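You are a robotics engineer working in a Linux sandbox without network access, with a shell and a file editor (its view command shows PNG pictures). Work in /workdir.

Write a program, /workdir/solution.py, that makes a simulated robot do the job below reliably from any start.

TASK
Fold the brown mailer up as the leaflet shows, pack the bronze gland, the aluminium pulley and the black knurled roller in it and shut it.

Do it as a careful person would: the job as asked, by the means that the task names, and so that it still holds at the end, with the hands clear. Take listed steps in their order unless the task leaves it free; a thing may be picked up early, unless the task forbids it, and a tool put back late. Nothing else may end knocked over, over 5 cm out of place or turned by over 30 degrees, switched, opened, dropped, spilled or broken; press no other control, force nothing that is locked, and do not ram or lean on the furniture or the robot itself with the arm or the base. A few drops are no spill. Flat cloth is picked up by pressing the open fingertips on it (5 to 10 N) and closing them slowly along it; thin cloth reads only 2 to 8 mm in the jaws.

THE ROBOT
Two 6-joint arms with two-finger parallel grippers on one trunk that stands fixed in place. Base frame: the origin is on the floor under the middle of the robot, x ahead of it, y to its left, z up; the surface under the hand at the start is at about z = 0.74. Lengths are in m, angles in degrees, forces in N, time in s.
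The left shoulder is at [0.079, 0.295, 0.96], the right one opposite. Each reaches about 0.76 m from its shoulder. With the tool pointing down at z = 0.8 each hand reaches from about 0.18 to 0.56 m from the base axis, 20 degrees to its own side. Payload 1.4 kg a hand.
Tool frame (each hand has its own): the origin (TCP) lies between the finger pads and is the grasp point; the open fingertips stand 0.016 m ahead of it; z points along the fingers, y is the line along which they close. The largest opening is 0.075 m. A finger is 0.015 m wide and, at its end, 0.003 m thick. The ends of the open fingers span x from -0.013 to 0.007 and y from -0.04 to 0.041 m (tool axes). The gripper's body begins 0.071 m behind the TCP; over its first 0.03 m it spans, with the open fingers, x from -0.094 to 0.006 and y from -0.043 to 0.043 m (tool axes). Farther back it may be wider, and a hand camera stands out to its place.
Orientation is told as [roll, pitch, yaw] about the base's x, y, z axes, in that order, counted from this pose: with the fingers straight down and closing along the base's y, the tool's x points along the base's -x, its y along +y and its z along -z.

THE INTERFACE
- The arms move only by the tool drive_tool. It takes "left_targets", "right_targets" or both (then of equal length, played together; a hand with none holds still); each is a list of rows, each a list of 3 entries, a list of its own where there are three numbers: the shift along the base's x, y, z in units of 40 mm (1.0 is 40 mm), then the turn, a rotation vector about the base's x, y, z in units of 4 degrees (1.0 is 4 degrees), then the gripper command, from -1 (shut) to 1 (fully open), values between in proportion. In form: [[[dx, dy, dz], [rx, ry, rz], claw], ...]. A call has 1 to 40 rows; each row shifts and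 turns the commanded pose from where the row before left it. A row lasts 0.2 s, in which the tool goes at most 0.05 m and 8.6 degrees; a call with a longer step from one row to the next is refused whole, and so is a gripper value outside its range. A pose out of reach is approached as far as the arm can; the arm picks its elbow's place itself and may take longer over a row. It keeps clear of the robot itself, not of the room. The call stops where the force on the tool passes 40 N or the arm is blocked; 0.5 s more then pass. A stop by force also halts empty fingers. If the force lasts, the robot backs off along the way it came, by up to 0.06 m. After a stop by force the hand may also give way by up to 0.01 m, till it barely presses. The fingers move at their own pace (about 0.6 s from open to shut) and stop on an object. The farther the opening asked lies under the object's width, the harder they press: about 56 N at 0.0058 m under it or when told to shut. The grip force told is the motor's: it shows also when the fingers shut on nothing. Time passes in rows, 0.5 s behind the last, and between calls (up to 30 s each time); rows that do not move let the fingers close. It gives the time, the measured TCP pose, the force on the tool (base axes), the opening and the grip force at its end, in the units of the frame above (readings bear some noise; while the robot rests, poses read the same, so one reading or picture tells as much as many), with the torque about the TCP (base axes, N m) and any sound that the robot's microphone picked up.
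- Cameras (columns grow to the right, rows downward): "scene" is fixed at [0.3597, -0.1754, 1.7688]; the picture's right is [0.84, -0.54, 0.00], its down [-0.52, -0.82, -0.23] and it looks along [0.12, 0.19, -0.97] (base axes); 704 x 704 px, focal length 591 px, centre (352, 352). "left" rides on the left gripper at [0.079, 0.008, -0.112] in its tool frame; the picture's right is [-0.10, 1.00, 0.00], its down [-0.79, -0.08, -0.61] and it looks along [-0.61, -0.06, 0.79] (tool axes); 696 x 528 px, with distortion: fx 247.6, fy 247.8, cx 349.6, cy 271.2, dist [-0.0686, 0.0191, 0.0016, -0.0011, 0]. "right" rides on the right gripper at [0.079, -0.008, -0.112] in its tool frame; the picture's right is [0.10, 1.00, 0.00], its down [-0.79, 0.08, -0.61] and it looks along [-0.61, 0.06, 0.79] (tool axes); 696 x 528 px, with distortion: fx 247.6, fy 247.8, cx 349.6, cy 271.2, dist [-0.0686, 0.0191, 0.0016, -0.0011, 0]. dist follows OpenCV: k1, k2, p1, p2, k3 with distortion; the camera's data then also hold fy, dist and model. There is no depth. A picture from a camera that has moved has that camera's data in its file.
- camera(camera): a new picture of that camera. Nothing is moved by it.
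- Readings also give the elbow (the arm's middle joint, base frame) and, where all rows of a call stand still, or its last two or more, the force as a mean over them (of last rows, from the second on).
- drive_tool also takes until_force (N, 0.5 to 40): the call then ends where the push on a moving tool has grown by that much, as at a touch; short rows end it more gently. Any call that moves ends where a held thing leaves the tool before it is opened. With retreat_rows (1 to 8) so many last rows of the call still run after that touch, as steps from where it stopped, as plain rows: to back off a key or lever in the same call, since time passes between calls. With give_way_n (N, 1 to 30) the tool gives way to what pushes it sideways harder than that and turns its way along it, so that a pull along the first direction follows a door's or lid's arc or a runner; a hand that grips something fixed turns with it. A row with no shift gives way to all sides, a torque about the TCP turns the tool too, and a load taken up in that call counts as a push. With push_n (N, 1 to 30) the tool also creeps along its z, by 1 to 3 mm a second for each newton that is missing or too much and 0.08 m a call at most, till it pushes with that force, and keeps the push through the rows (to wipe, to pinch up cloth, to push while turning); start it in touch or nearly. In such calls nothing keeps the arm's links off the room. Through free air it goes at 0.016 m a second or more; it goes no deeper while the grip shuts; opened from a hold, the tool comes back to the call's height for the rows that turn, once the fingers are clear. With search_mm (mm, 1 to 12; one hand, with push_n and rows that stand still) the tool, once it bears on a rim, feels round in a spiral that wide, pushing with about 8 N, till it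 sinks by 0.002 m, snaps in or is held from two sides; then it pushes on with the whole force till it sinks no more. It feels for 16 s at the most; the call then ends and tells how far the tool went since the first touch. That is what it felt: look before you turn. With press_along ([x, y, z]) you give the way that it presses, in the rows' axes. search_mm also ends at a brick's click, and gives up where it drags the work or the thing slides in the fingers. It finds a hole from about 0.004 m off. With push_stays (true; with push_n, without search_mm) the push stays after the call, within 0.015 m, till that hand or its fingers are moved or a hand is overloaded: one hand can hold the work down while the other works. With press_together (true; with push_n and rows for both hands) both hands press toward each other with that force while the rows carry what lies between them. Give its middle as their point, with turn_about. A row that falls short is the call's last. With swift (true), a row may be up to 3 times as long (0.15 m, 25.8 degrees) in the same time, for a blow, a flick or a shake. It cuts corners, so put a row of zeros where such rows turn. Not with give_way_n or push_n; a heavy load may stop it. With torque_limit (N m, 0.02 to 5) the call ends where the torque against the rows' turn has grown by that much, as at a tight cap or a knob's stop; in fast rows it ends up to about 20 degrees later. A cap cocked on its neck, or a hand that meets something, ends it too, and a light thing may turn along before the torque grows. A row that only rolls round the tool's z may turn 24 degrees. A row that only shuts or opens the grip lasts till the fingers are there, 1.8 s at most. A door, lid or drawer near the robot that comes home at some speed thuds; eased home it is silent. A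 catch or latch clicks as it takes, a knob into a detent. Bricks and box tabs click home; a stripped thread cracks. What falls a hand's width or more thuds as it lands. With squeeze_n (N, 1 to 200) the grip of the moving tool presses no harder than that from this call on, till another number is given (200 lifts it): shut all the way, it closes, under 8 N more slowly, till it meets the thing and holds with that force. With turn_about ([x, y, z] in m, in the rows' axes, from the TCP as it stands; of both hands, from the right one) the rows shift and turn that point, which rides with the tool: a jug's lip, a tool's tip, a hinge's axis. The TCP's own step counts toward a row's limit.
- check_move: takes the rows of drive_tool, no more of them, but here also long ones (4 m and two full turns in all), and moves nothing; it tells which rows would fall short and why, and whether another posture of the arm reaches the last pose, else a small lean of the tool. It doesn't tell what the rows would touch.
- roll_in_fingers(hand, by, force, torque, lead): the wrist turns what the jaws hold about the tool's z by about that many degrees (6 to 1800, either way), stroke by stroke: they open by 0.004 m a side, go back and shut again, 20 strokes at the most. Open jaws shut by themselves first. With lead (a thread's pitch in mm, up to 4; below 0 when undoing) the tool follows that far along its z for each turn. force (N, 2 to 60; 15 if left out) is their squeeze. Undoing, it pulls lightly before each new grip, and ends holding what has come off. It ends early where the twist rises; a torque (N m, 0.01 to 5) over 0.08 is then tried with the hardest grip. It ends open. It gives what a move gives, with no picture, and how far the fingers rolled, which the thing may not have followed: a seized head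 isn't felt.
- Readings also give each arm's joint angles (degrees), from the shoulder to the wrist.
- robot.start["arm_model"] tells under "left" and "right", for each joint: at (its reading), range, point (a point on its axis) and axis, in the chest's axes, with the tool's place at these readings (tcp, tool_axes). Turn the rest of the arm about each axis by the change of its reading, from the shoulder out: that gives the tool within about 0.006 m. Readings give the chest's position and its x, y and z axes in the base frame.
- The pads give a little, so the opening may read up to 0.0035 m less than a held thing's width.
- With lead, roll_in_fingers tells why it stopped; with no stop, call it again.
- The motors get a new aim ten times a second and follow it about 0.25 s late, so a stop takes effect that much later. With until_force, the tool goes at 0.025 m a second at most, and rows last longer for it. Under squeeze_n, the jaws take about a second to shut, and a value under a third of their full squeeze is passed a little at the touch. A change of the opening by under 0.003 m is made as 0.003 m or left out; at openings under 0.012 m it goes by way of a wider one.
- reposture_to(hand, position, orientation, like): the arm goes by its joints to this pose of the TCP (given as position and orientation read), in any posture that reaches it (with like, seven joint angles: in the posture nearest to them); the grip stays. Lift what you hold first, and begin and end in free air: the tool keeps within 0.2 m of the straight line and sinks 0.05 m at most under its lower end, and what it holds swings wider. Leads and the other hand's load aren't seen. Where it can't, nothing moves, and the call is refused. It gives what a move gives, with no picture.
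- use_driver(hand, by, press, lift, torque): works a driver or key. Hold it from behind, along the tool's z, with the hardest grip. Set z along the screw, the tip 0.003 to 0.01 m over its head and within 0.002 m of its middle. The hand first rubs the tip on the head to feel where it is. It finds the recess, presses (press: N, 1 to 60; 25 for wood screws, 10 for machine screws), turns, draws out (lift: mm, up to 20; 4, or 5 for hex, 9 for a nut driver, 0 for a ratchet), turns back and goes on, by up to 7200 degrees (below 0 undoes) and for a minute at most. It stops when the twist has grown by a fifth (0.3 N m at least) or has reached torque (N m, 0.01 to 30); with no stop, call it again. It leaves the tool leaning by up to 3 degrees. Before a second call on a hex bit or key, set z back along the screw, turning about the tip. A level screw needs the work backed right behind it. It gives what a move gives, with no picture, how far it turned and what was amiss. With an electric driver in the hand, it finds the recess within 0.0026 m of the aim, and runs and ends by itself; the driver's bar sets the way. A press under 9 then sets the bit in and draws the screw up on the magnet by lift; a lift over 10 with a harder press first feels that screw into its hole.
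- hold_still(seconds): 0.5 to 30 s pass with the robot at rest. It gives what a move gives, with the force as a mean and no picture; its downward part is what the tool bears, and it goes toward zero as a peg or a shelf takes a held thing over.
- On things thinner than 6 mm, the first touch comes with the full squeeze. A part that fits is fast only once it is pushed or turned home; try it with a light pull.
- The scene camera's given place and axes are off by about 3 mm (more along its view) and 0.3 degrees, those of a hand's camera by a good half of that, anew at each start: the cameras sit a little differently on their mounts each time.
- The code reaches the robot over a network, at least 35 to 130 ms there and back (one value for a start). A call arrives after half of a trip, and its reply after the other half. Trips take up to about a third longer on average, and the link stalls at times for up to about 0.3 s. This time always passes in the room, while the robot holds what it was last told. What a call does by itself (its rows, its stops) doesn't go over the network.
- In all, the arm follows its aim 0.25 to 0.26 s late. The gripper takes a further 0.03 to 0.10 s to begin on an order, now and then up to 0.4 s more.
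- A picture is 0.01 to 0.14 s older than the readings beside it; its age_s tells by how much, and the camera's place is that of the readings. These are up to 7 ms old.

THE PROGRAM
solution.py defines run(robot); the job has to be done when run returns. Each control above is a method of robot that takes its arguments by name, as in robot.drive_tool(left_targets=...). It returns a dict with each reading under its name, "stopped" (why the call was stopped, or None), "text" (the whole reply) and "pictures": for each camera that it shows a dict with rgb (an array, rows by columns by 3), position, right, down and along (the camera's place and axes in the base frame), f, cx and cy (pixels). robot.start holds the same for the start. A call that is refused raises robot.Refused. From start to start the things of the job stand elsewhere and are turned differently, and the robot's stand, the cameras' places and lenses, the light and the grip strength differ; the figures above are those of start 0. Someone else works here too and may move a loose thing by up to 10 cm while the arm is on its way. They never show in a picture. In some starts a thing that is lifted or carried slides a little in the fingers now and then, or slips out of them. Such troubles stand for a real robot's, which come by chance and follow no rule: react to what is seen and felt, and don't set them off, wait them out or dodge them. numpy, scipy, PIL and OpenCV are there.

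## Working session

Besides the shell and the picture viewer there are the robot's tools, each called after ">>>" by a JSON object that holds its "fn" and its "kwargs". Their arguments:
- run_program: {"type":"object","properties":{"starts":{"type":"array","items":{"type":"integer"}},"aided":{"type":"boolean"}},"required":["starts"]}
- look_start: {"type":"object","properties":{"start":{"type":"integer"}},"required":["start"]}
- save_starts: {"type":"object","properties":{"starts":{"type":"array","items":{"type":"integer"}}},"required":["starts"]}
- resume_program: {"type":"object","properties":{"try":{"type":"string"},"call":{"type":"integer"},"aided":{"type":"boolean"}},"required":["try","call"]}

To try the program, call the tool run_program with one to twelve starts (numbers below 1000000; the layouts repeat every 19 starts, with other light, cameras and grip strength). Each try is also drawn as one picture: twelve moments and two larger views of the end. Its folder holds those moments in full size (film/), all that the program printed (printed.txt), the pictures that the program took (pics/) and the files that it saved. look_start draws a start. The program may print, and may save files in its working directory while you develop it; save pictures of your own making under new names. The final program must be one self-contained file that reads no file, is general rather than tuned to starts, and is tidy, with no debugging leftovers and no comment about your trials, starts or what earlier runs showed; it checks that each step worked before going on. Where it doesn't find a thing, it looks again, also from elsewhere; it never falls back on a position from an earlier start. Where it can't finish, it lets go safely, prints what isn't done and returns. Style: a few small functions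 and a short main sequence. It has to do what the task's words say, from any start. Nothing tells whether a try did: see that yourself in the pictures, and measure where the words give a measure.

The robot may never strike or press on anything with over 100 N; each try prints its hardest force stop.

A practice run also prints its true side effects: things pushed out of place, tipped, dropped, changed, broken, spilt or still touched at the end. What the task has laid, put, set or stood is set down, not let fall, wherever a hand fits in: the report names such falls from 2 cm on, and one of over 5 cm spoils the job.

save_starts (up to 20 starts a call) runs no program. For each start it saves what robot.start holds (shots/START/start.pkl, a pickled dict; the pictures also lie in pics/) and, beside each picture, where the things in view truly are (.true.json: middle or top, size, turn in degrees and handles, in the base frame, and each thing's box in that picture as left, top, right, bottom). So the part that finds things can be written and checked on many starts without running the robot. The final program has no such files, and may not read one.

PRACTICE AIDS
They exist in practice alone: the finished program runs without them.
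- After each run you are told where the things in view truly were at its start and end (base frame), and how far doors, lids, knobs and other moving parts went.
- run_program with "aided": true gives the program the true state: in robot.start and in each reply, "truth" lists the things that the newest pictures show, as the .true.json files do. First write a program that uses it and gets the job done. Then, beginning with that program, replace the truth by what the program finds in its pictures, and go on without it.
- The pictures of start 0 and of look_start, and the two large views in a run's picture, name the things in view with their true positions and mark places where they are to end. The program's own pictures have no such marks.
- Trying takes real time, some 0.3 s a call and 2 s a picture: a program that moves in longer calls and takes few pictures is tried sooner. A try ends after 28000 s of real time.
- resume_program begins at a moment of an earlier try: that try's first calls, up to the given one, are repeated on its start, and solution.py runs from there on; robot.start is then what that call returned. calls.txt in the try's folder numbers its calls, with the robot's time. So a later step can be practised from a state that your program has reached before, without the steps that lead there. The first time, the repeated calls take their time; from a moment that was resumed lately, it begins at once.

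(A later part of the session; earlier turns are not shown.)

```bash
cd /workdir && cat src/a_geometry.py src/c_arms.py
```

```text
"""Fold the brown mailer, pack the three parts in it and shut it.

Lengths are in mm, angles in degrees and forces in N. The mailer's frame has its origin on the table
under the middle of the floor, X along its length, Y toward the lid and Z up. A side is LEFT or RIGHT,
of the robot and of the mailer alike.
"""
import re
from collections import namedtuple

import cv2
import numpy as np
from numpy import interp
from scipy import ndimage
from scipy.optimize import least_squares
from scipy.spatial import ConvexHull
from scipy.spatial.transform import Rotation

LEFT, RIGHT = -1, 1
SIDES = {LEFT: "left", RIGHT: "right"}
TABLE_Z = 740.0
CARD = 3.0
TIP = 16.0
TOOL_DOWN = np.diag([-1.0, 1.0, -1.0])


class Failed(Exception):
    """A step did not work and could not be put right."""


def require(condition, trouble):
    if not condition:
        raise Failed(trouble)


# ---------------------------------------------------------------- geometry

def vec(*numbers):
    return np.array(numbers, float)


def up(height):
    return vec(0, 0, height)


def unit(vectors):
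    return vectors / (np.linalg.norm(vectors, axis=-1, keepdims=True) + 1e-9)


def length(vector):
    return float(np.linalg.norm(vector))


def wrap(angle):
    return (angle + 180) % 360 - 180


def turn(axis, degrees=1.0):
    axis = np.eye(3)["xyz".index(axis)] if isinstance(axis, str) else np.asarray(axis, float)
    return cv2.Rodrigues(np.radians(axis * degrees))[0]


def turn_between(start, end):
    return Rotation.from_matrix(end[:3, :3] @ start[:3, :3].T).as_rotvec(degrees=True)


def pose(position=(0, 0, 0), axes=np.eye(3)):
    matrix = np.eye(4)
    matrix[:3, :3], matrix[:3, 3] = axes, position
    return matrix


def on_table(x, y, yaw=0.0):
    return pose((x, y, TABLE_Z), turn("z", yaw))


def place(matrix, points):
    return np.asarray(points, float) @ matrix[:3, :3].T + matrix[:3, 3]


def about(point, axes):
    return pose(np.asarray(point, float) - axes @ np.asarray(point, float), axes)


def nudged(matrix, change):
    """A pose shifted by change[:3] and turned in place by the rotation vector change[3:]."""
    return pose(matrix[:3, 3] + change[:3], turn(change[3:]) @ matrix[:3, :3])


def difference(start, end):
    return np.r_[end[:3, 3] - start[:3, 3], turn_between(start, end)]


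def solid(corners, margin=0.0):
    """The convex hull of some points as twelve planes."""
    planes = np.unique(ConvexHull(corners).equations.round(3) + 0.0, axis=0) - [0, 0, 0, margin]
    return np.resize(planes, (12, 4))


def meets(eye, points, solids, reach):
    """For each solid and point: does the ray from the eye, up to `reach` times as far as the point, meet it?"""
    height = (solids @ np.append(eye, 1))[..., None]
    slope = solids[..., :3] @ (points - eye).T + 1e-9
    crossing = -height / slope
    enter = np.where(slope < 0, crossing, 0).max(1)
    leave = np.where(slope > 0, crossing, np.inf).min(1)
    return np.maximum(enter, 0) < np.minimum(leave, reach)


# ---------------------------------------------------------------- the mailer's shape

Panel = namedtuple("Panel", "parent hinge axis outline")


def die_cut():
    """The panels by name, with their creases and outlines as they lie flat."""
    def mirrored(*half):
        return list(half) + [(-x, y) for x, y in half[::-1]]

    panels = {
        "floor": Panel(None, (0, 0), (0, 0), mirrored((98.3, -54), (98.3, 54))),
        "front": Panel("floor", (0, -54), (-1, 0), mirrored((95, -120), (95, -54))),
        "back": Panel("floor", (0, 54), (1, 0), mirrored((95, 54), (95, 120))),
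        "lid": Panel("back", (0, 120), (1, 0), mirrored((87, 120), (87, 224.5))),
        "flap": Panel("lid", (0, 224.5), (1, 0), mirrored((82.5, 224.5), (82.5, 264), (78, 277), (65, 284))),
    }
    ear = [(95, 57), (141, 57), (145, 61), (145, 102), (121, 116), (95, 118)]
    paired = {
        "outer": ("floor", [(98.3, -55), (164.3, -55), (164.3, 55), (98.3, 55)]),
        "top": ("outer", [(164.3, -51), (171, -51), (171, 51), (164.3, 51)]),
        "inner": ("top", [(171, -51), (235.5, -48.3), (235.5, 48.3), (171, 51)]),
        "back ear": ("back", ear),
        "front ear": ("front", [(x, -y) for x, y in ear[::-1]]),
        "wing": ("lid", [(87, 122), (99, 124), (110, 129), (122, 138), (133, 151), (144, 167), (144, 198), (87, 218)]),
    }
    for side, word in SIDES.items():
        for name, (parent, outline) in paired.items():
            parent = f"{word} {parent}" if parent in paired else parent
            corners = [(side * x, y) for x, y in outline][::side]
            panels[f"{word} {name}"] = Panel(parent, (side * outline[0][0], 0), (0, -side), corners)
    return panels


def lineage(name):
    return [name] + lineage(PANELS[name].parent) if name else []


def panel_edges(spacing=4.0):
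    """Points along the panels' outlines: panel number, place, outward direction, and whether on a crease."""
    rows = []
    for number, panel in enumerate(PANELS.values()):
        ring = np.array(panel.outline, float)
        for start, end in zip(ring, np.roll(ring, -1, 0)):
            outward = unit(end - start)[::-1] * [1, -1]
            count = max(1, int(np.linalg.norm(end - start) / spacing))
            for x, y in np.linspace(start, end, 2 * count + 1)[1::2]:
                beyond = (x + 0.5 * outward[0], y + 0.5 * outward[1])
                crease = any(cv2.pointPolygonTest(np.float32(p.outline), beyond, False) > 0 for p in PANELS.values())
                thumb_notch, tab = abs(x) < 14 and y < -119, abs(x) > 235 and 16 < abs(y) < 41
                if not thumb_notch and not tab:
                    rows.append((number, x, y, 0, *outward, 0, crease))
    rows = np.array(rows)
    return rows[:, 0].astype(int), rows[:, 1:4], rows[:, 4:7], rows[:, 7] > 0


PANELS = die_cut()
CREASES = list(PANELS)[1:]
CARRIES = np.array([[crease in lineage(name) for crease in CREASES] for name in PANELS])
PANEL_SOLIDS = np.array([solid([(x, y, z * CARD / 2) for x, y in p.outline for z in (-1, 1)]) for p in PANELS.values()])
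EDGE_PANEL, EDGE_POINT, EDGE_OUTWARD, EDGE_IS_CREASE = panel_edges()


def panel_poses(mailer):
    """The pose of each panel's flat coordinates. A mailer is a dict of x, y, yaw and its creases' angles."""
    poses = {None: frame_of(mailer) @ pose(up(CARD / 2))}
    for name, panel in PANELS.items():
        poses[name] = poses[panel.parent] @ about((*panel.hinge, 0), turn((*panel.axis, 0), mailer.get(name, 0)))
    return np.array([poses[name] for name in PANELS])


def on_panel(name, point, *angles):
    """A point of a panel, given as it lies flat, with the creases from there to the floor at some angles."""
    for crease, angle in zip(lineage(name), angles):
        point = place(about((*PANELS[crease].hinge, 0), turn((*PANELS[crease].axis, 0), angle)), point)
    return point + up(CARD / 2)


def outline(mailer):
    poses = panel_poses(mailer)[EDGE_PANEL]
    return (poses[:, :3, :3] @ EDGE_POINT[..., None])[..., 0] + poses[:, :3, 3]


def frame_of(mailer):
    return on_table(mailer["x"], mailer["y"], mailer["yaw"])


def flat_mailer(x=0.0, y=0.0, yaw=0.0):
    return {"x": x, "y": y, "yaw": yaw, **dict.fromkeys(CREASES, 0.0)}


# ---------------------------------------------------------------- the arms

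JOINTS = [0, 1, 3, 4, 5, 6]
JOINT_STIFFNESS = vec(80, 80, 80, 10, 10, 10)
ERROR_SPREAD = np.repeat([2.0, 10.0, 1.5, 0.2], [6, 3, 3, 3])
FULL_OPENING = 75.0
NOTHING = np.zeros(3)


class Aim(namedtuple("Aim", "point axes at force twist opening", defaults=(NOTHING, NOTHING, NOTHING, None))):
    """The point `at` of the tool, counted from between the fingertips, goes to `point` and pushes there."""

    def by(self, *shift):
        return self._replace(point=self.point + vec(*shift))

    def back(self, distance):
        return self.by(*(-distance * self.axes[:, 2]))

    def pushing(self, *force):
        return self._replace(force=vec(*force))

    def opened(self, opening):
        return self._replace(opening=opening)

    def carried(self, motion):
        return self._replace(point=place(motion, self.point), axes=motion[:3, :3] @ self.axes)


def lean(side, out=0.0, back=0.0, yaw=0.0, swing=0.0):
    """Tool axes in the mailer's frame.

    The jaws close along X at yaw 0 and along Y at yaw 90. The hand then leans out to its side and back
    toward the robot, and swings its fingers round toward the lid.
    """
    return turn("z", -side * swing) @ turn("x", back) @ turn("y", side * out) @ turn("z", 90 + side * yaw) @ TOOL_DOWN


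def block(xs, ys, zs):
    return [(x, y, z) for x in xs for y in ys for z in zs]


def link(start, end, radius):
    along = unit(end - start)
    across = unit(np.cross(along, (0.3, 0.5, 0.8)))
    corners = block((-radius, radius), (-radius, radius), (-radius, np.linalg.norm(end - start) + radius))
    return solid(place(pose(start, np.c_[across, np.cross(along, across), along]), corners))


class Arm:
    """One arm: its readings, what it was last told, and how its readings differ from the truth."""

    def __init__(self, name, start):
        model = start["arm_model"][name]
        self.name = name
        self.pivots, self.axes, self.zero = (np.array(model[key])[JOINTS] for key in ("point", "axis", "at"))
        self.tool = pose(1000 * np.array(model["tcp"]), np.array(model["tool_axes"]).T) @ pose(up(TIP))
        self.chest = pose(1000 * np.array(start["chest position"]))
        self.errors, self.sightings, self.loaded = np.zeros(15), [], False
        self.sag, self.sag_known = np.zeros(6), False
        self.read(start)
        self.told, self.told_opening = self.reading, min(self.opening, FULL_OPENING)

    def read(self, reply):
        axes = Rotation.from_euler("xyz", reply[f"{self.name}_orientation"], degrees=True).as_matrix() @ TOOL_DOWN
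        self.reading = pose(1000 * np.array(reply[f"{self.name}_position"]), axes) @ pose(up(TIP))
        self.angles = np.array(reply[f"{self.name}_joint angles"])[JOINTS]
        self.opening = 1000 * reply[f"{self.name}_opening"]

    def chain(self, angles):
        """Points on the joints' axes, the axes, and the pose of the fingertips."""
        frame, pivots, axes = self.chest, [], []
        for pivot, axis, angle in zip(1000 * self.pivots, self.axes, angles - self.zero):
            pivots.append(place(frame, pivot))
            axes.append(frame[:3, :3] @ axis)
            frame = frame @ about(pivot, turn(axis, angle))
        return np.array(pivots), np.array(axes), frame @ self.tool

    def jacobian(self, angles):
        pivots, axes, tip = self.chain(angles)
        return np.r_[np.cross(np.radians(axes), tip[:3, 3] - pivots).T, axes.T], tip

    def solve(self, target, angles):
        for _ in range(20):
            slope, tip = self.jacobian(angles)
            miss = difference(tip, target)
            if np.abs(miss).max() < 0.2:
                break
            change = np.linalg.solve(slope.T @ slope + 1e-3 * np.eye(6), slope.T @ miss)
            angles = angles + change * min(1, 25 / np.abs(change).max())
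        return angles

    def flexed(self, angles, change):
        return self.chain(angles + change)[2] @ np.linalg.inv(self.chain(angles)[2])

    def correction(self, angles, errors):
        """From read to true poses. The errors are six joint offsets, the base's shift and the camera's mount."""
        return pose(errors[6:9]) @ self.flexed(angles, errors[:6])

    def tip(self):
        return self.correction(self.angles, self.errors) @ self.reading

    def camera(self, given, angles, errors):
        return self.correction(angles, errors) @ given @ nudged(np.eye(4), errors[9:])

    def calibrate(self, given, seen, information):
        """Fit the errors to all sightings so far: camera poses as they were given and as they were seen."""
        spread = np.linalg.inv(information + 1e-4 * np.eye(6)) + np.diag(np.repeat([0.4, 0.12], 3) ** 2)
        self.sightings.append((given, self.angles, seen, np.linalg.cholesky(np.linalg.inv(spread)).T))

        def misses(errors):
            each = [weight @ difference(self.camera(g, angles, errors), s) for g, angles, s, weight in self.sightings]
            return np.concatenate([miss / (1 + miss @ miss / 60) ** 0.25 for miss in each] + [errors / ERROR_SPREAD])

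        self.errors = least_squares(misses, self.errors, x_scale=ERROR_SPREAD, ftol=1e-4).x

    def order(self, aim, frame, angles):
        """The pose to ask for so that the soft arm holds an aim, and its joint angles there."""
        target = frame @ pose(aim.point, aim.axes) @ pose(-vec(*aim.at))
        angles = self.solve(target, angles)
        force, twist = frame[:3, :3] @ aim.force, frame[:3, :3] @ aim.twist
        slope = self.jacobian(angles)[0]
        moment = np.cross(target[:3, :3] @ vec(*aim.at), force) / 1000 + twist
        give = np.degrees((np.degrees(slope[:3].T @ force) / 1000 + slope[3:].T @ moment) / JOINT_STIFFNESS)
        read_angles = angles - self.errors[:6]
        wanted = np.linalg.inv(self.correction(read_angles, self.errors)) @ target
        return nudged(self.flexed(read_angles, give) @ wanted, self.sag), angles

    def solids(self, from_outside):
        """Rough shapes of the hand and, for other cameras than its own, of the arm."""
        gap = self.opening / 2
        parts = [block((-6, 6), (s * gap, s * (gap + 2)), [0]) + block((-90, 6), (s * gap, s * (gap + 30)), (-71, -87))
                 for s in SIDES]
        parts += [block((-95, 8), (-58, 58), (-84, -118)), block((-74, -14), (-30, 30), (-118, -216))]
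        if from_outside:
            parts.append(block((-20, 100), (-14, 14), (-120, -150)))
        solids = [solid(place(self.tip(), part), 7 if from_outside else 3) for part in parts]
        if from_outside:
            pivots, axes, _ = self.chain(self.angles)
            solids += [link(pivots[i], pivots[i + 1], 42) for i in (1, 2, 3)] + [link(pivots[4], pivots[4] + 15 * axes[4], 40)]
        return solids
```

```bash
cd /workdir && cat src/d_rig.py src/e_prepare.py
```

```text
# ---------------------------------------------------------------- the robot as a whole

TABLE = on_table(0, 0)
TIP_TO_TCP = pose(up(-TIP))
UNLIMITED = 200


def in_rows(start, keys, pace):
    """Keyframes cut into steps that one row can take. Each is a dict of side -> (pose, opening)."""
    rows = []
    for key in keys:
        steps = {side: difference(start[side] @ TIP_TO_TCP, goal @ TIP_TO_TCP) for side, (goal, _) in key.items()}
        count = 1 + int(max(max(length(step[:3]) / pace, length(step[3:]) / 8) for step in steps.values()))
        for share in np.arange(1, count + 1) / count:
            rows.append({side: (nudged(start[side] @ TIP_TO_TCP, share * steps[side]) @ pose(up(TIP)), key[side][1]) for side in key})
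        start = {side: goal for side, (goal, _) in key.items()}
    return rows


class Rig:
    """The robot, with what is known of its arms and cameras, of the mailer, the parts and the room.

    Aims are in the mailer's frame unless another is given.
    """

    def __init__(self, robot):
        self.robot = robot
        self.arms = {side: Arm(name, robot.start) for side, name in SIDES.items()}
        self.tables = {camera: table_colour(picture) for camera, picture in robot.start["pictures"].items()}
        self.scene = camera_pose(robot.start["pictures"]["scene"])
        self.mailer, self.room, self.feet = flat_mailer(), None, {}
        self.kept_share, self.locked, self.clicks, self.swaying = None, set(), 0, False

    def call(self, control, **arguments):
        try:
            reply = getattr(self.robot, control)(**arguments)
        except self.robot.Refused as refusal:
            raise Failed(f"the robot refused a move: {refusal}")
        for arm in self.arms.values():
            arm.read(reply)
        self.clicks += reply["text"].count("click")
        self.swaying = control == "drive_tool"
        return reply

    def drive(self, rows, **options):
        """Drive along rows of poses. A stop takes both arms' commands back to their readings; a harmless one is undone."""
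        while rows:
            before = {side: (arm.told, arm.told_opening, arm.reading) for side, arm in self.arms.items()}
            targets = {side: [] for side in rows[0]}
            for row in rows[:40]:
                for side, (goal, opening) in row.items():
                    arm = self.arms[side]
                    step = difference(arm.told @ TIP_TO_TCP, goal @ TIP_TO_TCP).round(4)
                    targets[side].append([list(step[:3] / 40), list(step[3:] / 4), float(2 * opening / FULL_OPENING - 1)])
                    arm.told, arm.told_opening = goal, opening
            reply = self.call("drive_tool", **{f"{SIDES[side]}_targets": targets[side] for side in targets}, **options)
            done = 40
            if reply["stopped"]:
                for side, arm in self.arms.items():
                    arm.told = arm.reading if length(difference(before[side][0], arm.told)) > 0.1 else before[side][2]
                    arm.sag_known = False
                require("held thing left" in reply["stopped"], reply["stopped"])
                done = int(re.search(r"row (\d+)", reply["stopped"])[1])
                goals = {**{side: state[:2] for side, state in before.items()}, **rows[done - 1]}
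                self.drive(in_rows({side: arm.told for side, arm in self.arms.items()}, [goals], 15))
            rows = rows[done:]
        return reply

    def together(self, paths, pace=10, frame=None, **options):
        """Move hands through lists of aims, in step. The pace is in mm a row."""
        keys = [{} for _ in range(max(map(len, paths.values())))]
        for side, aims in paths.items():
            arm = self.arms[side]
            angles, opening = arm.angles, arm.told_opening
            for number, key in enumerate(keys):
                aim = aims[min(number, len(aims) - 1)]
                goal, angles = arm.order(aim, frame_of(self.mailer) if frame is None else frame, angles)
                opening = opening if aim.opening is None else aim.opening
                key[side], arm.loaded = (goal, opening), length(aim.force) > 3
        return self.drive(in_rows({side: self.arms[side].told for side in paths}, keys, pace), **options)

    def move(self, side, *aims, **options):
        self.together({side: aims}, **options)

    def fly_together(self, paths, pace=30, frame=None, trust=0.15):
        """Move to places in free air, and learn how far the arms come to rest from their commands."""
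        reply = self.together(paths, pace, frame)
        for arm in (self.arms[side] for side in paths):
            surprise = difference(arm.reading, arm.told) - arm.sag
            if "short by" in reply["text"] and length(surprise) > 8:
                arm.told = nudged(arm.reading, arm.sag)
            elif trust:
                arm.sag += surprise * (trust if arm.sag_known and length(surprise) < 14 else 0.8)
                arm.sag_known = True

    def fly(self, side, *aims, **options):
        self.fly_together({side: aims}, **options)

    def settle(self, side, aim, frame=None):
        """Come to rest exactly at a place in free air."""
        for _ in range(4):
            self.fly(side, aim, pace=15, frame=frame, trust=0.8)
            miss = self.here(side, aim.at, frame).point - aim.point
            if length(miss[:2]) < 1.2:
                return
        require(length(miss) < 6, f"the {SIDES[side]} hand does not get to its place")

    def here(self, side, at=NOTHING, frame=None):
        """The aim that a hand holds now."""
        tip = np.linalg.inv(frame_of(self.mailer) if frame is None else frame) @ self.arms[side].tip()
        return Aim(place(tip, at), tip[:3, :3], at)

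    def jaws(self, side, opening, squeeze=UNLIMITED):
        """Open or shut a hand where it stands. Returns the opening that it gets to."""
        self.drive([{side: (self.arms[side].told, opening)}] * 3, squeeze_n=squeeze)
        return self.arms[side].opening

    def wait(self, seconds):
        self.call("hold_still", seconds=seconds)

    def view(self, side=None):
        """A new picture from a hand's camera or, with no side, from the scene camera."""
        if self.swaying:
            self.wait(0.8)
        camera = SIDES.get(side, "scene")
        picture = self.robot.camera(camera=camera)["pictures"][camera]
        hiding = [shape for other, arm in self.arms.items() for shape in arm.solids(other != side)]
        if side is None:
            return View(picture, self.tables[camera], self.scene, (1, 0.05), hiding)
        arm = self.arms[side]
        corrected = arm.camera(camera_pose(picture), arm.angles, arm.errors)
        return View(picture, self.tables[camera], corrected, (5, 1.5) if arm.loaded else (1, 0.3), hiding)

    def look(self, expected=None, doubt=12.0, drift=3.0, sides=SIDES):
        """Bring the mailer up to date. Creases that have moved are given with their likely angles. Returns it."""
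        views, expected = [self.view()] + [self.view(side) for side in sides], expected or {}
        guess = {**self.mailer, **expected}
        spreads = {name: 0.01 if name in self.locked else doubt if name in expected else 2.0 for name in CREASES}
        for reach in (drift, 16.0, 55.0):
            for view in views:
                view.pose = view.given
            found = fit_mailer(views, guess, {**spreads, "x": reach, "y": reach, "yaw": 1 + reach / 4})
            if agreement(views, found)[1] > 0.62:
                self.mailer = found
                return found
        raise Failed("the mailer does not look as it should")


# ---------------------------------------------------------------- getting ready

STATION = {"x": 392.0, "y": 0.0, "yaw": -90.0}
TABLE_TOP = grid(np.arange(200, 880, 5.0), np.arange(-570, 571, 5.0)).reshape(-1, 3)
PARKING_Y = 440.0
PRESS_SPOTS = np.array([(side * x, y, 0) for side in SIDES for x, y in (
    (210, -28), (210, 28), (131, -32), (131, 32), (120, 85), (120, -85), (112, 175), (50, 255), (60, 200), (60, 145), (60, 88), (60, 0), (60, -90))])


def from_shoulder(side, points):
    return np.asarray(points)[..., :2] - (60, -300 * side)


def reaching(side, point, tilt):
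    """Tool axes over a point of the table, with the fingers tilted away from the shoulder."""
    x, y = from_shoulder(side, point)
    return turn("z", np.degrees(np.arctan2(y, x))) @ turn("y", -tilt) @ TOOL_DOWN


def stand_aside(rig, x=250, y=430, tilt=0):
    aims = {side: [Aim(vec(x, -side * y, 200), reaching(side, (x, -side * y), tilt))] for side in SIDES}
    rig.fly_together(aims, 40, TABLE)


def stand_by(rig, sides=SIDES):
    """Hands to where they are clear of the mailer and their cameras see it."""
    rig.fly_together({side: [Aim(vec(side * 235, -20, 160), lean(side, 30, 15))] for side in sides}, 35, frame_of(STATION))


def find_blank(rig):
    for x, y in ((250, 430), (380, 480)):
        stand_aside(rig, x, y)
        view = rig.view()
        view.slack = np.repeat((4, 0.3), 3)
        mailer = search_place(view, flat_mailer(420), 260, range(0, 360, 6), 8)
        mailer, _ = refine([view], mailer, {"x": 50, "y": 50, "yaw": 20}, (10, 6, 4, 3, 2.5))
        if agreement([view], mailer)[1] > 0.62:
            rig.mailer, rig.scene = mailer, view.pose
            rig.feet = find_parts([view], TABLE_TOP)
            rig.room = Room(view, mailer, rig.feet.values())
            return
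    raise Failed("the flat mailer is not to be seen")


def sight_blank(rig, side):
    """Learn from a hand's picture of the flat mailer where its camera truly is."""
    arm, view = rig.arms[side], rig.view(side)
    if len(arm.sightings) < 3:
        seeming = search_place(view, rig.mailer, 44, range(-9, 10, 3), 4)
        view.pose = frame_of(rig.mailer) @ np.linalg.inv(frame_of(seeming)) @ view.pose
    view.slack = np.repeat((12, 3), 3)
    _, information = refine([view], rig.mailer, {}, (20, 14, 9, 6, 4, 3, 2.5))
    score, share = agreement([view], rig.mailer)
    if share > 0.65 and score > 30:
        arm.calibrate(view.reported, view.pose, information[-6:, -6:])


def calibrate(rig):
    """Show the flat mailer to both hands' cameras from postures like those of the job."""
    for arm in rig.arms.values():
        arm.sightings = []
    before = rig.look(sides=())
    for x, y, z, *attitude in ((150, 0, 160, 0, 0, 0), (130, 110, 110, 10, 25, 35), (140, -50, 100, 35, 0, 90), (140, -20, 90, 5, -12, 90),
                               (110, 40, 130, 62, 0, 90), (120, 20, 100, 0, 42, 0), (170, -10, 90, 55, 5, 0), (110, 150, 100, 55, 0, 0, 15)):
        rig.fly_together({side: [Aim(vec(side * x, y, z), lean(side, *attitude))] for side in SIDES}, 35, frame_of(STATION))
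        for side in SIDES:
            sight_blank(rig, side)
    stand_by(rig)
    after = rig.look(sides=())
    require(length(difference(frame_of(before), frame_of(after))) < 2.5, "the mailer moved while it was measured")
    require(all(len(arm.sightings) >= 5 for arm in rig.arms.values()), "a hand's camera does not make out the mailer")


# ---------------------------------------------------------------- handling the parts

def whereabouts(rig, part):
    """Where a part stands. One that is lost is looked for all over the table, from more and more places."""
    for posture in ((250, 430, 0), (330, 230, 5), (470, 400, 25), (480, 160, 30)):
        if part not in rig.feet:
            stand_aside(rig, *posture)
            rig.feet.update(find_parts([rig.view(), rig.view(LEFT), rig.view(RIGHT)], TABLE_TOP))
    require(part in rig.feet, f"the {part.name} is not to be seen")
    return rig.feet[part]


def see_again(rig, part, side, reach):
    """Look near where a part was, and note where it is now or that it is lost."""
    found = find_parts([rig.view(), rig.view(side)], grid_around(rig.feet.pop(part), reach, 4))
    if part in found:
        rig.feet[part] = found[part]
    return part in found


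def side_of(foot):
    return LEFT if foot[1] > 0 else RIGHT


def tilt_for(foot):
    return interp(length(from_shoulder(side_of(foot), foot)), (380, 500, 600, 700), (0, 22, 37, 52))


def grip_at(side, foot, tilt):
    axes = reaching(side, foot, tilt)
    return Aim(vec(*(foot[:2] + 6 * axes[:2, 2]), foot[2] - TABLE_Z + 2), axes)


def holds(rig, side, part):
    return abs(rig.arms[side].opening + 2 - 2 * part.radius) < 7


def draw_in(rig, part):
    """Press on a part that lies too far off to be gripped, and drag it nearer."""
    foot = rig.feet[part]
    side, inward = side_of(foot), -np.append(unit(from_shoulder(side_of(foot), foot)), 0)
    top = Aim(foot + 13 * inward + up(17 - TABLE_Z), reaching(side, foot, 56), opening=0)
    rig.fly(side, top.by(0, 0, 40).by(*(20 * inward)), top.by(0, 0, 10), frame=TABLE)
    rig.move(side, top.pushing(0, 0, -4), top.by(*(85 * inward)).pushing(*(2 * inward - up(4))), frame=TABLE)
    rig.fly(side, top.by(*(85 * inward)).by(0, 0, 40), frame=TABLE)
    rig.feet[part] = foot + 80 * inward


def pick_up(rig, part, least_tilt):
    """Take a part off the table. Returns the hand's side and its tilt."""
    for _ in range(6):
        foot = whereabouts(rig, part)
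        side, tilt = side_of(foot), max(tilt_for(foot), least_tilt)
        above = grip_at(side, foot, tilt).back(interp(tilt, (25, 45), (25, 110))).opened(FULL_OPENING)
        rig.fly(side, above.by(0, 0, 70), above.by(0, 0, 35), frame=TABLE)
        if not see_again(rig, part, side, 130) or length(rig.feet[part] - foot) > 20:
            continue
        if length(from_shoulder(side, foot)) > 670:
            draw_in(rig, part)
            continue
        grip = grip_at(side, rig.feet[part], tilt)
        rig.move(side, grip.back(25).by(0, 0, 12), grip.pushing(0, 0, -1.5), pace=12, frame=TABLE)
        rig.jaws(side, 0, 55)
        if holds(rig, side, part):
            rig.move(side, grip.by(0, 0, 30), pace=15, frame=TABLE)
            return side, tilt
        rig.jaws(side, FULL_OPENING)
    raise Failed(f"the {part.name} cannot be picked up")


def parking_spot(rig, part, side):
    others = [foot for other, foot in rig.feet.items() if other != part]
    spots = [vec(x, -side * PARKING_Y, TABLE_Z) for x in (365, 455, 545)]
    return max(spots, key=lambda spot: min([length(spot - foot) for foot in others] + [76]))


def park(rig, part):
    """Set a part down at the side, out of the mailer's way and within easy reach."""
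    for _ in range(4):
        foot = whereabouts(rig, part)
        if abs(foot[1]) > PARKING_Y - 35 and foot[0] > 340 and tilt_for(foot) < 30:
            return
        side, tilt = pick_up(rig, part, tilt_for(parking_spot(rig, part, side_of(foot))))
        rig.feet[part] = parking_spot(rig, part, side)
        grip = grip_at(side, rig.feet[part], tilt)
        rig.move(side, grip.by(0, 0, 30), pace=25, frame=TABLE)
        if holds(rig, side, part):
            rig.move(side, grip.by(0, 0, 10), grip.pushing(0, 0, -1), frame=TABLE)
        rig.jaws(side, FULL_OPENING)
        rig.fly(side, grip.by(0, 0, 40), grip.by(0, 0, 100), frame=TABLE)
        see_again(rig, part, side, 40)
    raise Failed(f"the {part.name} cannot be put aside")


# ---------------------------------------------------------------- moving the mailer

def way_to(rig, goal):
    """The shift and turn that take the mailer to a goal, as far as the room allows."""
    goal, now = rig.room.fitted({**rig.mailer, **goal}), rig.mailer
    return vec(goal["x"] - now["x"], goal["y"] - now["y"], wrap(goal["yaw"] - now["yaw"]))


def arrived(way, distance=12, angle=4):
    return length(way[:2]) < distance and abs(way[2]) < angle


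def frames_along(rig, way):
    stages = [{name: rig.mailer[name] + share * change for name, change in zip(("x", "y", "yaw"), way)}
              for share in np.linspace(0, 1, 2 + int(abs(way[2]) / 12))[1:]]
    return [frame_of(rig.mailer)] + [frame_of(rig.room.fitted({**rig.mailer, **stage})) for stage in stages]


def expect_at(rig, frame):
    rig.mailer = {**rig.mailer, "x": frame[0, 3], "y": frame[1, 3], "yaw": np.degrees(np.arctan2(frame[1, 0], frame[0, 0]))}


def pressing_paths(rig, frames, press):
    """For each hand the path of the best spot to press on while the mailer goes through some frames, if there is one."""
    tracks = np.array([place(frame, PRESS_SPOTS) for frame in frames]).swapaxes(0, 1) - up(TABLE_Z - 2)
    reach = {side: np.linalg.norm(from_shoulder(side, tracks), axis=2) for side in SIDES}
    usable = {side: np.flatnonzero(((tracks[..., 0] > max(255, rig.room.near_edge + 20)) & (abs(reach[side] - 395) < 165)).all(1))
              for side in SIDES}
    pairs = [(np.linalg.norm(tracks[i, 0] - tracks[j, 0]) - 2 * max(reach[LEFT][i].max(), reach[RIGHT][j].max(), 480), i, j)
             for i in usable[LEFT] for j in usable[RIGHT] if (tracks[i, :, 1] - tracks[j, :, 1]).min() > 120]
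    paths = {}
    for side, spot in zip(SIDES, max(pairs, default=())[1:]):
        axes = turn("z", STATION["yaw"]) @ lean(side, 20, interp(reach[side][spot].max(), (400, 560), (0, 24)), 90)
        paths[side] = [Aim(point, axes).pushing(0, 0, -press) for point in tracks[spot]]
    return paths


def stroke(rig, way, press=9.0):
    """Slide the flat mailer along a way, or a part of it, under one fingertip of each hand."""
    for share in ((1, 1, 1), (1, 1, 0.6), (0.6, 0.6, 0.3), (0.5, 0.5, 0)):
        frames = frames_along(rig, way * share)
        paths = pressing_paths(rig, frames, press)
        if paths:
            break
    require(paths, "the hands cannot reach the mailer")
    rig.fly_together({side: [path[0].pushing(0, 0, 0).by(0, 0, z).opened(0) for z in (60, 7)] for side, path in paths.items()}, 40, TABLE)
    rig.together({side: [path[0]] * 2 for side, path in paths.items()}, 10, TABLE)
    rig.together({side: [b.pushing(*(b.force + (0.35 * press + 1.5) * unit(b.point - a.point))) for a, b in zip(path, path[1:])]
                  for side, path in paths.items()}, 15, TABLE)
    rig.fly_together({side: [path[-1]] + [path[-1].pushing(0, 0, 0).by(0, 0, z) for z in (2, 70)] for side, path in paths.items()}, 25, TABLE)
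    expect_at(rig, frames[-1])
    rig.look(drift=22)


def working_side(rig):
    """The side that the lid points to while the front wall is folded."""
    return RIGHT if abs(wrap(rig.mailer["yaw"] + 180)) < 90 else LEFT


def slide_sideways(rig):
    """Turn the flat mailer so that its front wall faces one of the hands."""
    stand_by(rig)
    rig.look()
    side = working_side(rig)
    for _ in range(9):
        way = way_to(rig, {"x": STATION["x"], "y": -45.0 * side, "yaw": -90.0 - 72 * side})
        if arrived(way):
            return
        stroke(rig, vec(*(way[:2] * min(1.1, 130 / length(way[:2]))), np.clip(1.15 * way[2], -42, 42)))
    raise Failed("the mailer does not slide to its place")
```

```bash
cd /workdir && cat src/f_fold.py
```

```text
# ---------------------------------------------------------------- folding in general

ELASTIC_ANGLE = 9.5
DWELL = 6.0


def fold_for(rig, rest, most):
    """How far a crease has to be folded to stay at an angle once it has sprung back."""
    return min(ELASTIC_ANGLE + rest / rig.kept_share, most)


def rest_after(rig, fold):
    return rig.kept_share * (fold - ELASTIC_ANGLE)


def stages(start, end, step):
    return np.linspace(start, end, 2 + int(abs(end - start) / step))[1:]


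def sweep(rig, side, arc, angles, force, most):
    """Push a finger along an arc of aims, and learn the load from how far it lags."""
    drift = np.zeros(3)
    for number, angle in enumerate([*angles] + [angles[-1]] * 3):
        aim, ahead = arc(angle), unit(arc(angle + 1).point - arc(angle - 1).point)
        drift -= ahead * (drift @ ahead)
        rig.move(side, aim.by(*drift).pushing(*(force * ahead)), pace=12)
        lag = aim.point - rig.here(side, aim.at).point
        if number + 1 >= len(angles) and (lag @ ahead < 2.5 or force == most):
            return
        force = np.clip(force + 0.2 * lag @ ahead, 0, most)
        drift += np.clip(0.6 * (lag - ahead * (lag @ ahead)), -4, 4)


def press_over(rig, side, arc, crease, target):
    """Press the front or back wall on from 135 degrees, which bends its ears back. Returns the angle reached."""
    outward, force, angle = -PANELS[crease].hinge[1] / -54, 5.0, 135.0
    while angle < target - 1 and force < 29:
        rig.move(side, arc(angle + 3).pushing(0, -0.25 * outward * force, -force))
        _, y, z = rig.here(side).point
        angle = 183 - np.degrees(np.arctan2(z - CARD / 2, 54 - outward * y))
        force += np.clip(0.5 * (target - angle), 1.5, 5)
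    rig.move(side, arc(angle).pushing(0, -0.17 * outward * force, -0.7 * force))
    return min(angle, 165)


def hold_down(rig, side, aim, force, approach=110):
    rig.fly(side, aim.by(0, 0, 2).back(approach).opened(0), aim.by(0, 0, 4), pace=25)
    rig.move(side, aim.pushing(0, 0, -force), pace=12)


def back_away(rig, side, distance):
    here = rig.here(side)
    rig.fly(side, here, here.back(distance), pace=18)


def pinch_up(rig, side, spot, outward, squeeze, angles):
    """With one fingertip on the floor, pinch the edge of the front or back wall and roll the hand to lift it."""
    def rolled(angle, gap):
        return Aim(vec(*spot, CARD), lean(side, 0, outward * angle, 90), (0, outward * side * gap, 0))

    gap = rig.arms[side].told_opening / 2 + 2
    rig.fly(side, rolled(-2, gap).by(0, 0, 50), rolled(-2, gap).by(0, 0, 15))
    rig.settle(side, rolled(-2, gap).by(0, 0, 6))
    force = (0, -4 * outward, -24)
    rig.move(side, rolled(-2, gap), rolled(-2, gap).pushing(0, 0, -24), rolled(-2, gap).pushing(*force))
    gap = rig.jaws(side, 0, squeeze) / 2 + 2
    require(gap > 25, "the fingers missed the wall's edge")
    for angle in angles:
        rig.move(side, rolled(angle, gap).pushing(*force)._replace(twist=vec(0.25 * outward, 0, 0)))
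    return rolled(angles[-1], FULL_OPENING / 2 + 1)


def end_pinch(rig, side, pinch, way_out):
    rig.together({side: [pinch.pushing(0, 0, -12).opened(FULL_OPENING)]}, 40, squeeze_n=UNLIMITED)
    rig.fly(side, pinch, pinch.by(*way_out), pace=20)


# ---------------------------------------------------------------- the front and back walls

def fold_front(rig):
    """Fold the front wall further and further till it stays nearly upright, and so learn how the card springs back."""
    holder = working_side(rig)
    pusher = -holder

    def arc(angle, radius=None):
        point = (55 * pusher, -54 - (radius or interp(angle, (20, 45, 130), (51, 52, 54))), interp(angle, (20, 50), (-9, -3)))
        axes = lean(pusher, interp(angle, (20, 60, 140), (58, 55, 25)), swing=interp(angle, (20, 90, 140), (95, 100, 115)))
        return Aim(on_panel("front", point, angle), axes)

    angle = rig.look()["front"]
    wedge = Aim(vec(55 * pusher, -135, 10), arc(0).axes)
    rig.fly(pusher, wedge.by(0, -55, 60).opened(0), wedge.by(0, -50, 15))
    if angle < 16:
        rig.jaws(holder, FULL_OPENING)
        pinch = pinch_up(rig, holder, (22 * holder, -47), -1, 14, (6, 12, 17, 22))
        require(rig.look({"front": 20}, 6)["front"] > 12, "the front wall did not lift")
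        rig.move(pusher, wedge, arc(17), arc(23), pace=15)
        end_pinch(rig, holder, pinch, (0, 25, 35))
        angle = 23
    else:
        rig.move(pusher, wedge.by(0, 0, 0.3 * angle), arc(angle - 8), pace=15)
    hold_down(rig, holder, Aim(vec(-15 * holder, 15, CARD), lean(holder, 0, -25, 90)), 20, 35)
    target = fold_for(rig, 82, 162) if rig.kept_share else 100
    for _ in range(4):
        sweep(rig, pusher, arc, stages(angle, min(target, 140), 16), 5, 9)
        if target > 138:
            press_over(rig, pusher, arc, "front", target)
        rig.wait(DWELL)
        folded = rig.look({"front": target, **dict.fromkeys(ears("front"), min(0, 2.5 * (138 - target)))})["front"]
        require(folded > 60, "the finger slipped off the front wall")
        angle = 0.45 * folded
        rig.move(pusher, *map(arc, stages(folded, angle, 20)), pace=25)
        rest = rig.look({"front": 0.6 * folded, **dict.fromkeys(ears("front"), rig.mailer["left front ear"] / 2)}, 15)["front"]
        rig.kept_share = np.clip(rest / (folded - ELASTIC_ANGLE), 0.4, 0.95)
        if rest > 77 or target > 160:
            break
        target = max(fold_for(rig, 83, 162), folded + 5)
    rig.fly(pusher, arc(angle, 90), Aim(vec(100 * pusher, -230, 130), lean(pusher, 30, swing=80)))
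    back_away(rig, holder, 110)
    require(rig.look({"front": rest}, 4)["front"] > 66, "the front wall does not stay up")


def ears(wall):
    return [f"{word} {wall} ear" for word in SIDES.values()]


def front_grip(side, angle, x=40, out=35):
    return Aim(on_panel("front", (side * x, -96, 0), angle), lean(side, out, 90 - angle, 90))


def grip_front(rig, side, squeeze=30, **posture):
    grip = front_grip(side, np.clip(rig.mailer["front"], 78, 98), **posture)
    rig.fly(side, grip.by(0, 0, 80).opened(36), grip.by(0, 0, 40))
    rig.settle(side, grip)
    require(rig.jaws(side, 0, squeeze) > 1.0, "the fingers missed the front wall")


def let_go_upward(rig, side, opening, height=55):
    here = rig.here(side)
    rig.move(side, here, pace=25)
    rig.jaws(side, opening)
    rig.fly(side, here.by(0, 0, height), pace=20)


def carry(rig):
    """Take the mailer by its front wall and bring it to the station, with the lid away from the robot."""
    for _ in range(4):
        way = way_to(rig, STATION)
        if arrived(way, 10, 4):
            return
        side = working_side(rig)
        grip_front(rig, side, 15, x=25, out=8)
        frames, here = frames_along(rig, way), rig.here(side)
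        rig.move(side, *[here.carried(np.linalg.inv(frames[0]) @ frame) for frame in frames[1:]], pace=20)
        expect_at(rig, frames[-1])
        let_go_upward(rig, side, 36, 70)
        stand_by(rig)
        rig.look({"front": rig.mailer["front"]}, 6, drift=12)
    raise Failed("the mailer does not follow the hand")


def raise_back(rig):
    """Lift the back wall, with the lid on it, far enough for a finger to get behind."""
    def arc(angle, x=-62):
        return Aim(on_panel("back", (x, 240, -8), angle), lean(LEFT, 60, swing=interp(angle, (0, 60, 100), (22, 5, -5))))

    angle = rig.look()["back"]
    if angle > 28:
        return
    rig.fly(LEFT, Aim(vec(-200, 100, 110), arc(0).axes, opening=0), Aim(vec(-130, 235, 60), arc(0).axes))
    if angle < 9:
        rig.jaws(RIGHT, 70)
        pinch = pinch_up(rig, RIGHT, (109, 48.9), 1, 18, (8, 15, 20))
        require(rig.look({"back": 13, "right back ear": 6}, 5)["back"] > 8, "the back wall did not lift")
        rig.move(LEFT, arc(6, -120), arc(6), arc(13), pace=20)
        end_pinch(rig, RIGHT, pinch, (5, -25, 45))
    else:
        rig.move(LEFT, arc(angle - 4, -120), arc(angle - 4), pace=20)
    hold_down(rig, RIGHT, Aim(vec(55, -10, CARD), lean(RIGHT, 30, 8, 90)), 15, 60)
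    fold = fold_for(rig, 48, 92)
    rig.move(LEFT, *map(arc, stages(15, fold, 15)), pace=20)
    rig.fly(LEFT, *map(arc, stages(fold, 30, 15)), arc(30, -130), pace=25)
    back_away(rig, RIGHT, 110)
    stand_by(rig)
    require(rig.look({"back": 42, **dict.fromkeys(ears("back"), 0)})["back"] > 28, "the back wall does not stay raised")


def fold_back(rig):
    """Fold the back wall over so far that it will stay upright."""
    def arc(angle):
        point = (-55, 54 + interp(angle, (95, 130), (190, 56)), interp(angle, (95, 130), (-8, -3)))
        axes = lean(LEFT, interp(angle, (45, 95, 130, 170), (68, 62, 30, 20)), 0, interp(angle, (95, 135), (0, 80)),
                    interp(angle, (45, 90, 120, 170), (8, -8, -25, -10)))
        return Aim(on_panel("back", point, angle), axes)

    def beside(angle):
        return Aim(arc(angle).point - (55, 0, 0), lean(LEFT, 62, swing=20), opening=0)

    start, target = min(rig.look()["back"], 90) - 10, fold_for(rig, 93, 159)
    hold_down(rig, RIGHT, Aim(vec(185, 0, CARD), lean(RIGHT, 35)), 20)
    rig.move(LEFT, beside(start), *map(arc, [start, *stages(start, min(target, 100), 16)]), pace=20)
    if target > 136:
        rig.move(LEFT, *map(arc, (110, 120, 130, 138)), pace=20)
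        target = press_over(rig, LEFT, arc, "back", target)
    else:
        sweep(rig, LEFT, arc, stages(100, target, 10), 2, 8)
    rig.wait(DWELL + 4)
    rig.fly(LEFT, arc(target), *map(arc, stages(target, 76, 10)), beside(76), pace=25)
    back_away(rig, RIGHT, 70)
    stand_by(rig)
    cammed = dict.fromkeys(ears("back"), min(0, 2 * (138 - target)))
    require(rig.look({"back": 92, "lid": 0, **cammed}, drift=5)["back"] > 80, "the back wall does not stay up")


def set_back_upright(rig, side=RIGHT):
    """Nudge the back wall till it stands just short of upright, where the side walls pass both it and the wings."""
    extra = 0.0
    for _ in range(5):
        angle = rig.mailer["back"]
        if 85 < angle < 90.7:
            return
        way = np.sign(88 - angle)

        def arc(at, x=60):
            axes = lean(side, 62, swing=interp(at, (45, 100), (15, -5))) if way > 0 else lean(side, 30, 56)
            return Aim(on_panel("back", (side * x, 204, -5 * way), at), axes, opening=0)

        clear = angle - 12 * way
        rig.fly(side, arc(clear, 200), arc(clear))
        for _ in range(3):
            rig.move(side, arc(88 + way * (extra - 1.5)).pushing(0, -0.7 * way, 0), pace=8)
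            rig.move(side, arc(88 - 14 * way), pace=15)
            angle = rig.look({"back": 88}, 5, sides=(-side,))["back"]
            if way * (88 - angle) < 2.5:
                break
            extra += way * (88 - angle)
        rig.fly(side, arc(88 - 14 * way, 200))
        stand_by(rig, [side])
        extra = 0.0
    raise Failed("the back wall does not stay upright")


# ---------------------------------------------------------------- the ears

def hold_by_front(rig, side, angle):
    """Grip the front wall, stand it at an angle, draw the mailer to the station and press it down."""
    grip_front(rig, side)
    frames = frames_along(rig, way_to(rig, STATION))
    expect_at(rig, frames[-1])
    rig.move(side, front_grip(side, angle), front_grip(side, angle), front_grip(side, angle).pushing(0, 0, -14), pace=12)
    rig.look({"front": angle}, 4, drift=max(3, length(difference(frames[0], frames[-1])) / 2))


def fold_back_ear(rig, side, target):
    name, wall = f"{SIDES[side]} back ear", min(rig.mailer["back"], 90)

    def arc(angle):
        point = (side * interp(angle, (120, 170), (136, 132)), interp(angle, (0, 40, 90), (65, 67, 78)), -4)
        axes = lean(side, interp(angle, (120, 170), (60, 52)), swing=interp(angle, (0, 90, 140, 175), (0, 5, 30, 55)))
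        return Aim(on_panel(name, point, angle, interp(angle, (30, 90, 140), (wall, min(wall, 89), 78))), axes)

    way_in = ((220, 20, 100), (190, 116, 50), (113, 116, 16), (116, 88, 13))
    rig.fly(side, *[Aim(vec(side * x, y, z), arc(0).axes, opening=0) for x, y, z in way_in], pace=25, trust=0)
    sweep(rig, side, arc, stages(-45, target, 19), 2, 5)
    rig.wait(DWELL)
    rig.fly(side, *map(arc, stages(target, 75, 20)), arc(75).by(side * 50, -10, 60), pace=25)
    return rig.look({name: rest_after(rig, target), "back": 82})[name]


def fold_front_ear(rig, side, target, opening=55):
    name, wall = f"{SIDES[side]} front ear", rig.mailer["front"]

    def arc(angle):
        axes = lean(side, 40, 0, 90, interp(angle, (0, 90), (15, 0)))
        return Aim(on_panel(name, (side * 133, -85, -4), angle, wall), axes, (0, -side * (opening / 2 + 1), 0), opening=opening)

    start = min(rig.mailer[name], 85) - 25
    rig.fly(side, arc(start).by(side * 40, 0, 100), arc(start).by(0, 0, 70), arc(start))
    sweep(rig, side, arc, stages(start, target, 22), 1.5, 5)
    rig.wait(DWELL)
    rig.fly(side, *map(arc, stages(target, 72, 20)), arc(72).by(0, 0, 70), pace=25)
    return rig.look({name: rest_after(rig, target)})[name]


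def fold_ears(rig, side):
    """Fold both ears of one side in, while the other hand holds the front wall."""
    hold_by_front(rig, -side, 84)
    for wall, fold in (("back", fold_back_ear), ("front", fold_front_ear)):
        target = fold_for(rig, 98, 176)
        for _ in range(3):
            if rig.mailer[f"{SIDES[side]} {wall} ear"] < 87:
                target = min(176, target + max(0, 98 - fold(rig, side, target)) / rig.kept_share)
        require(rig.mailer[f"{SIDES[side]} {wall} ear"] > 82, f"the {SIDES[side]} {wall} ear does not stay in")
    let_go_upward(rig, -side, 30)
    stand_by(rig)
    rig.look({"front": 84}, 4)


# ---------------------------------------------------------------- the double side walls

def side_wall(side, outer, top, inner):
    return {f"{SIDES[side]} {name}": angle for name, angle in (("outer", outer), ("top", top), ("inner", inner))}


def straddle(side, x=94, z=22):
    """The fingers on both sides of a double wall, with the palm on its top."""
    axes, palm = lean(side, 0, 46), vec(6, 0, -75)
    return Aim(vec(side * x, 32, z) + axes @ palm, axes, palm)


def lift_side_wall(rig, side):
    """Tip the mailer so that a finger gets under the flat side wall, set it down again and raise the wall."""
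    def arc(angle):
        point = on_panel(f"{SIDES[side]} outer", (side * 216.3, -5, interp(angle, (20, 50), (-9, -3))), angle)
        return Aim(point, lean(side, interp(angle, (20, 50, 90), (58, 50, 25)), interp(angle, (20, 60, 90), (0, 20, 30))))

    if f"{SIDES[-side]} inner" in rig.locked:
        rig.fly(-side, straddle(-side).by(0, -20, 70).opened(40), straddle(-side).by(0, -10, 35))
        rig.settle(-side, straddle(-side, z=28))
        rig.move(-side, straddle(-side).pushing(0, 0, -12))
        require(rig.jaws(-side, 0, 25) > 5, "the fingers missed the double wall")
        grip, tipping = straddle(-side, 95, 23), pose(up(6)) @ about((-100 * side, 0, 0), turn("y", -6 * side))
    else:
        hold_by_front(rig, -side, 90)
        grip, tipping = front_grip(-side, 90), pose(up(10)) @ about((0, 54, 0), turn("x", -9) @ turn("y", -3 * side))
    wedge = Aim(vec(side * 255, -5, 12), arc(0).axes, opening=0)
    rig.together({-side: [grip, grip.carried(tipping)], side: [wedge.by(-side * 35, -15, 140), wedge.by(side * 7, 0, 58)]}, 20)
    rig.move(side, wedge, wedge.by(-side * 35, 0, 0), pace=15)
    rig.together({-side: [grip, grip.pushing(0, 0, -13)], side: [arc(17), arc(22)]})
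    require(rig.look(side_wall(side, 14, 7, 6), 6, drift=4)[f"{SIDES[side]} outer"] > 7, "the finger did not get under the side wall")
    rig.move(side, *map(arc, (35, 50, 65, 80, 90)), pace=15)
    require(rig.look(side_wall(side, 83, 8, 7), 8)[f"{SIDES[side]} outer"] > 70, "the side wall did not come up")


def roll_side_wall(rig, side):
    """With one finger behind the raised wall, roll its inner half over the ears and down."""
    def rolling(x, z, out, push=(0, 0), opening=48):
        point = vec(side * x, interp(z, (30, 100), (28, 10)), z)
        axes = lean(side, out, interp(z, (30, 100), (46, 35)))
        return Aim(point, axes, (0, side * opening / 2, 0), vec(side * push[0], 0, push[1]), opening=opening)

    rig.move(side, *[rolling(101, 116, 25, opening=opening) for opening in (10, 20, 30, 40, 48)])
    rig.move(side, rolling(85, 112, 25, (-2.5, 0)), rolling(70, 99, 25, (-2, -2)), rolling(66, 78, 25, (-1, -4)),
             rolling(65, 68, 25, (0, -4.5)), pace=8)
    rig.move(side, rolling(56, 65, 25, (-2, -4)), rolling(54, 47, 15, (-2, -3)), pace=8)
    rig.move(side, rolling(53, 32, 8, (-2, -2)), pace=8)
    for opening in (34, 21):
        rig.jaws(side, opening)
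        rig.move(side, straddle(side, 99 - opening / 2, 28), pace=8)


def seat_side_wall(rig, side):
    """Squeeze the double wall, ease the grip and press on its top till the tabs click into the floor."""
    rig.clicks = 0
    for _ in range(3):
        rig.jaws(side, 0, 30)
        rig.move(side, straddle(side, z=27), pace=8)
        rig.jaws(side, 14)
        rig.jaws(side, 0, 10)
        for force in (12, 20, 25):
            rig.move(side, straddle(side).pushing(0, 0, -force), pace=8)
            if rig.clicks >= 2:
                return
        rig.move(side, straddle(side, z=28), pace=15)
        rig.jaws(side, 20)


def leave_side_wall(rig, side):
    rig.move(side, straddle(side, z=27), pace=25)
    rig.jaws(side, 50)
    rig.fly(side, straddle(side).by(0, -20, 78), pace=20)


def close_side(rig, side):
    """Raise one side wall, roll it in over the ears and lock it."""
    first = f"{SIDES[-side]} inner" not in rig.locked
    if first:
        set_back_upright(rig, side)
    lift_side_wall(rig, side)
    roll_side_wall(rig, side)
    seat_side_wall(rig, side)
    leave_side_wall(rig, side)
    let_go_upward(rig, -side, 30) if first else leave_side_wall(rig, -side)
    stand_by(rig)
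    closed = {**side_wall(side, 90, 80, 99), f"{SIDES[side]} back ear": 90, f"{SIDES[side]} front ear": 90}
    rig.mailer = {**rig.mailer, **closed}
    seen = rig.look({**side_wall(side, 90, 80, 99), "front": 90, "back": 90}, 5, drift=5)
    require(rig.clicks or abs(seen[f"{SIDES[side]} outer"] - 90) < 3, f"the {SIDES[side]} wall did not lock")
    rig.mailer = {**rig.mailer, **closed}
    rig.locked |= set(closed)
```

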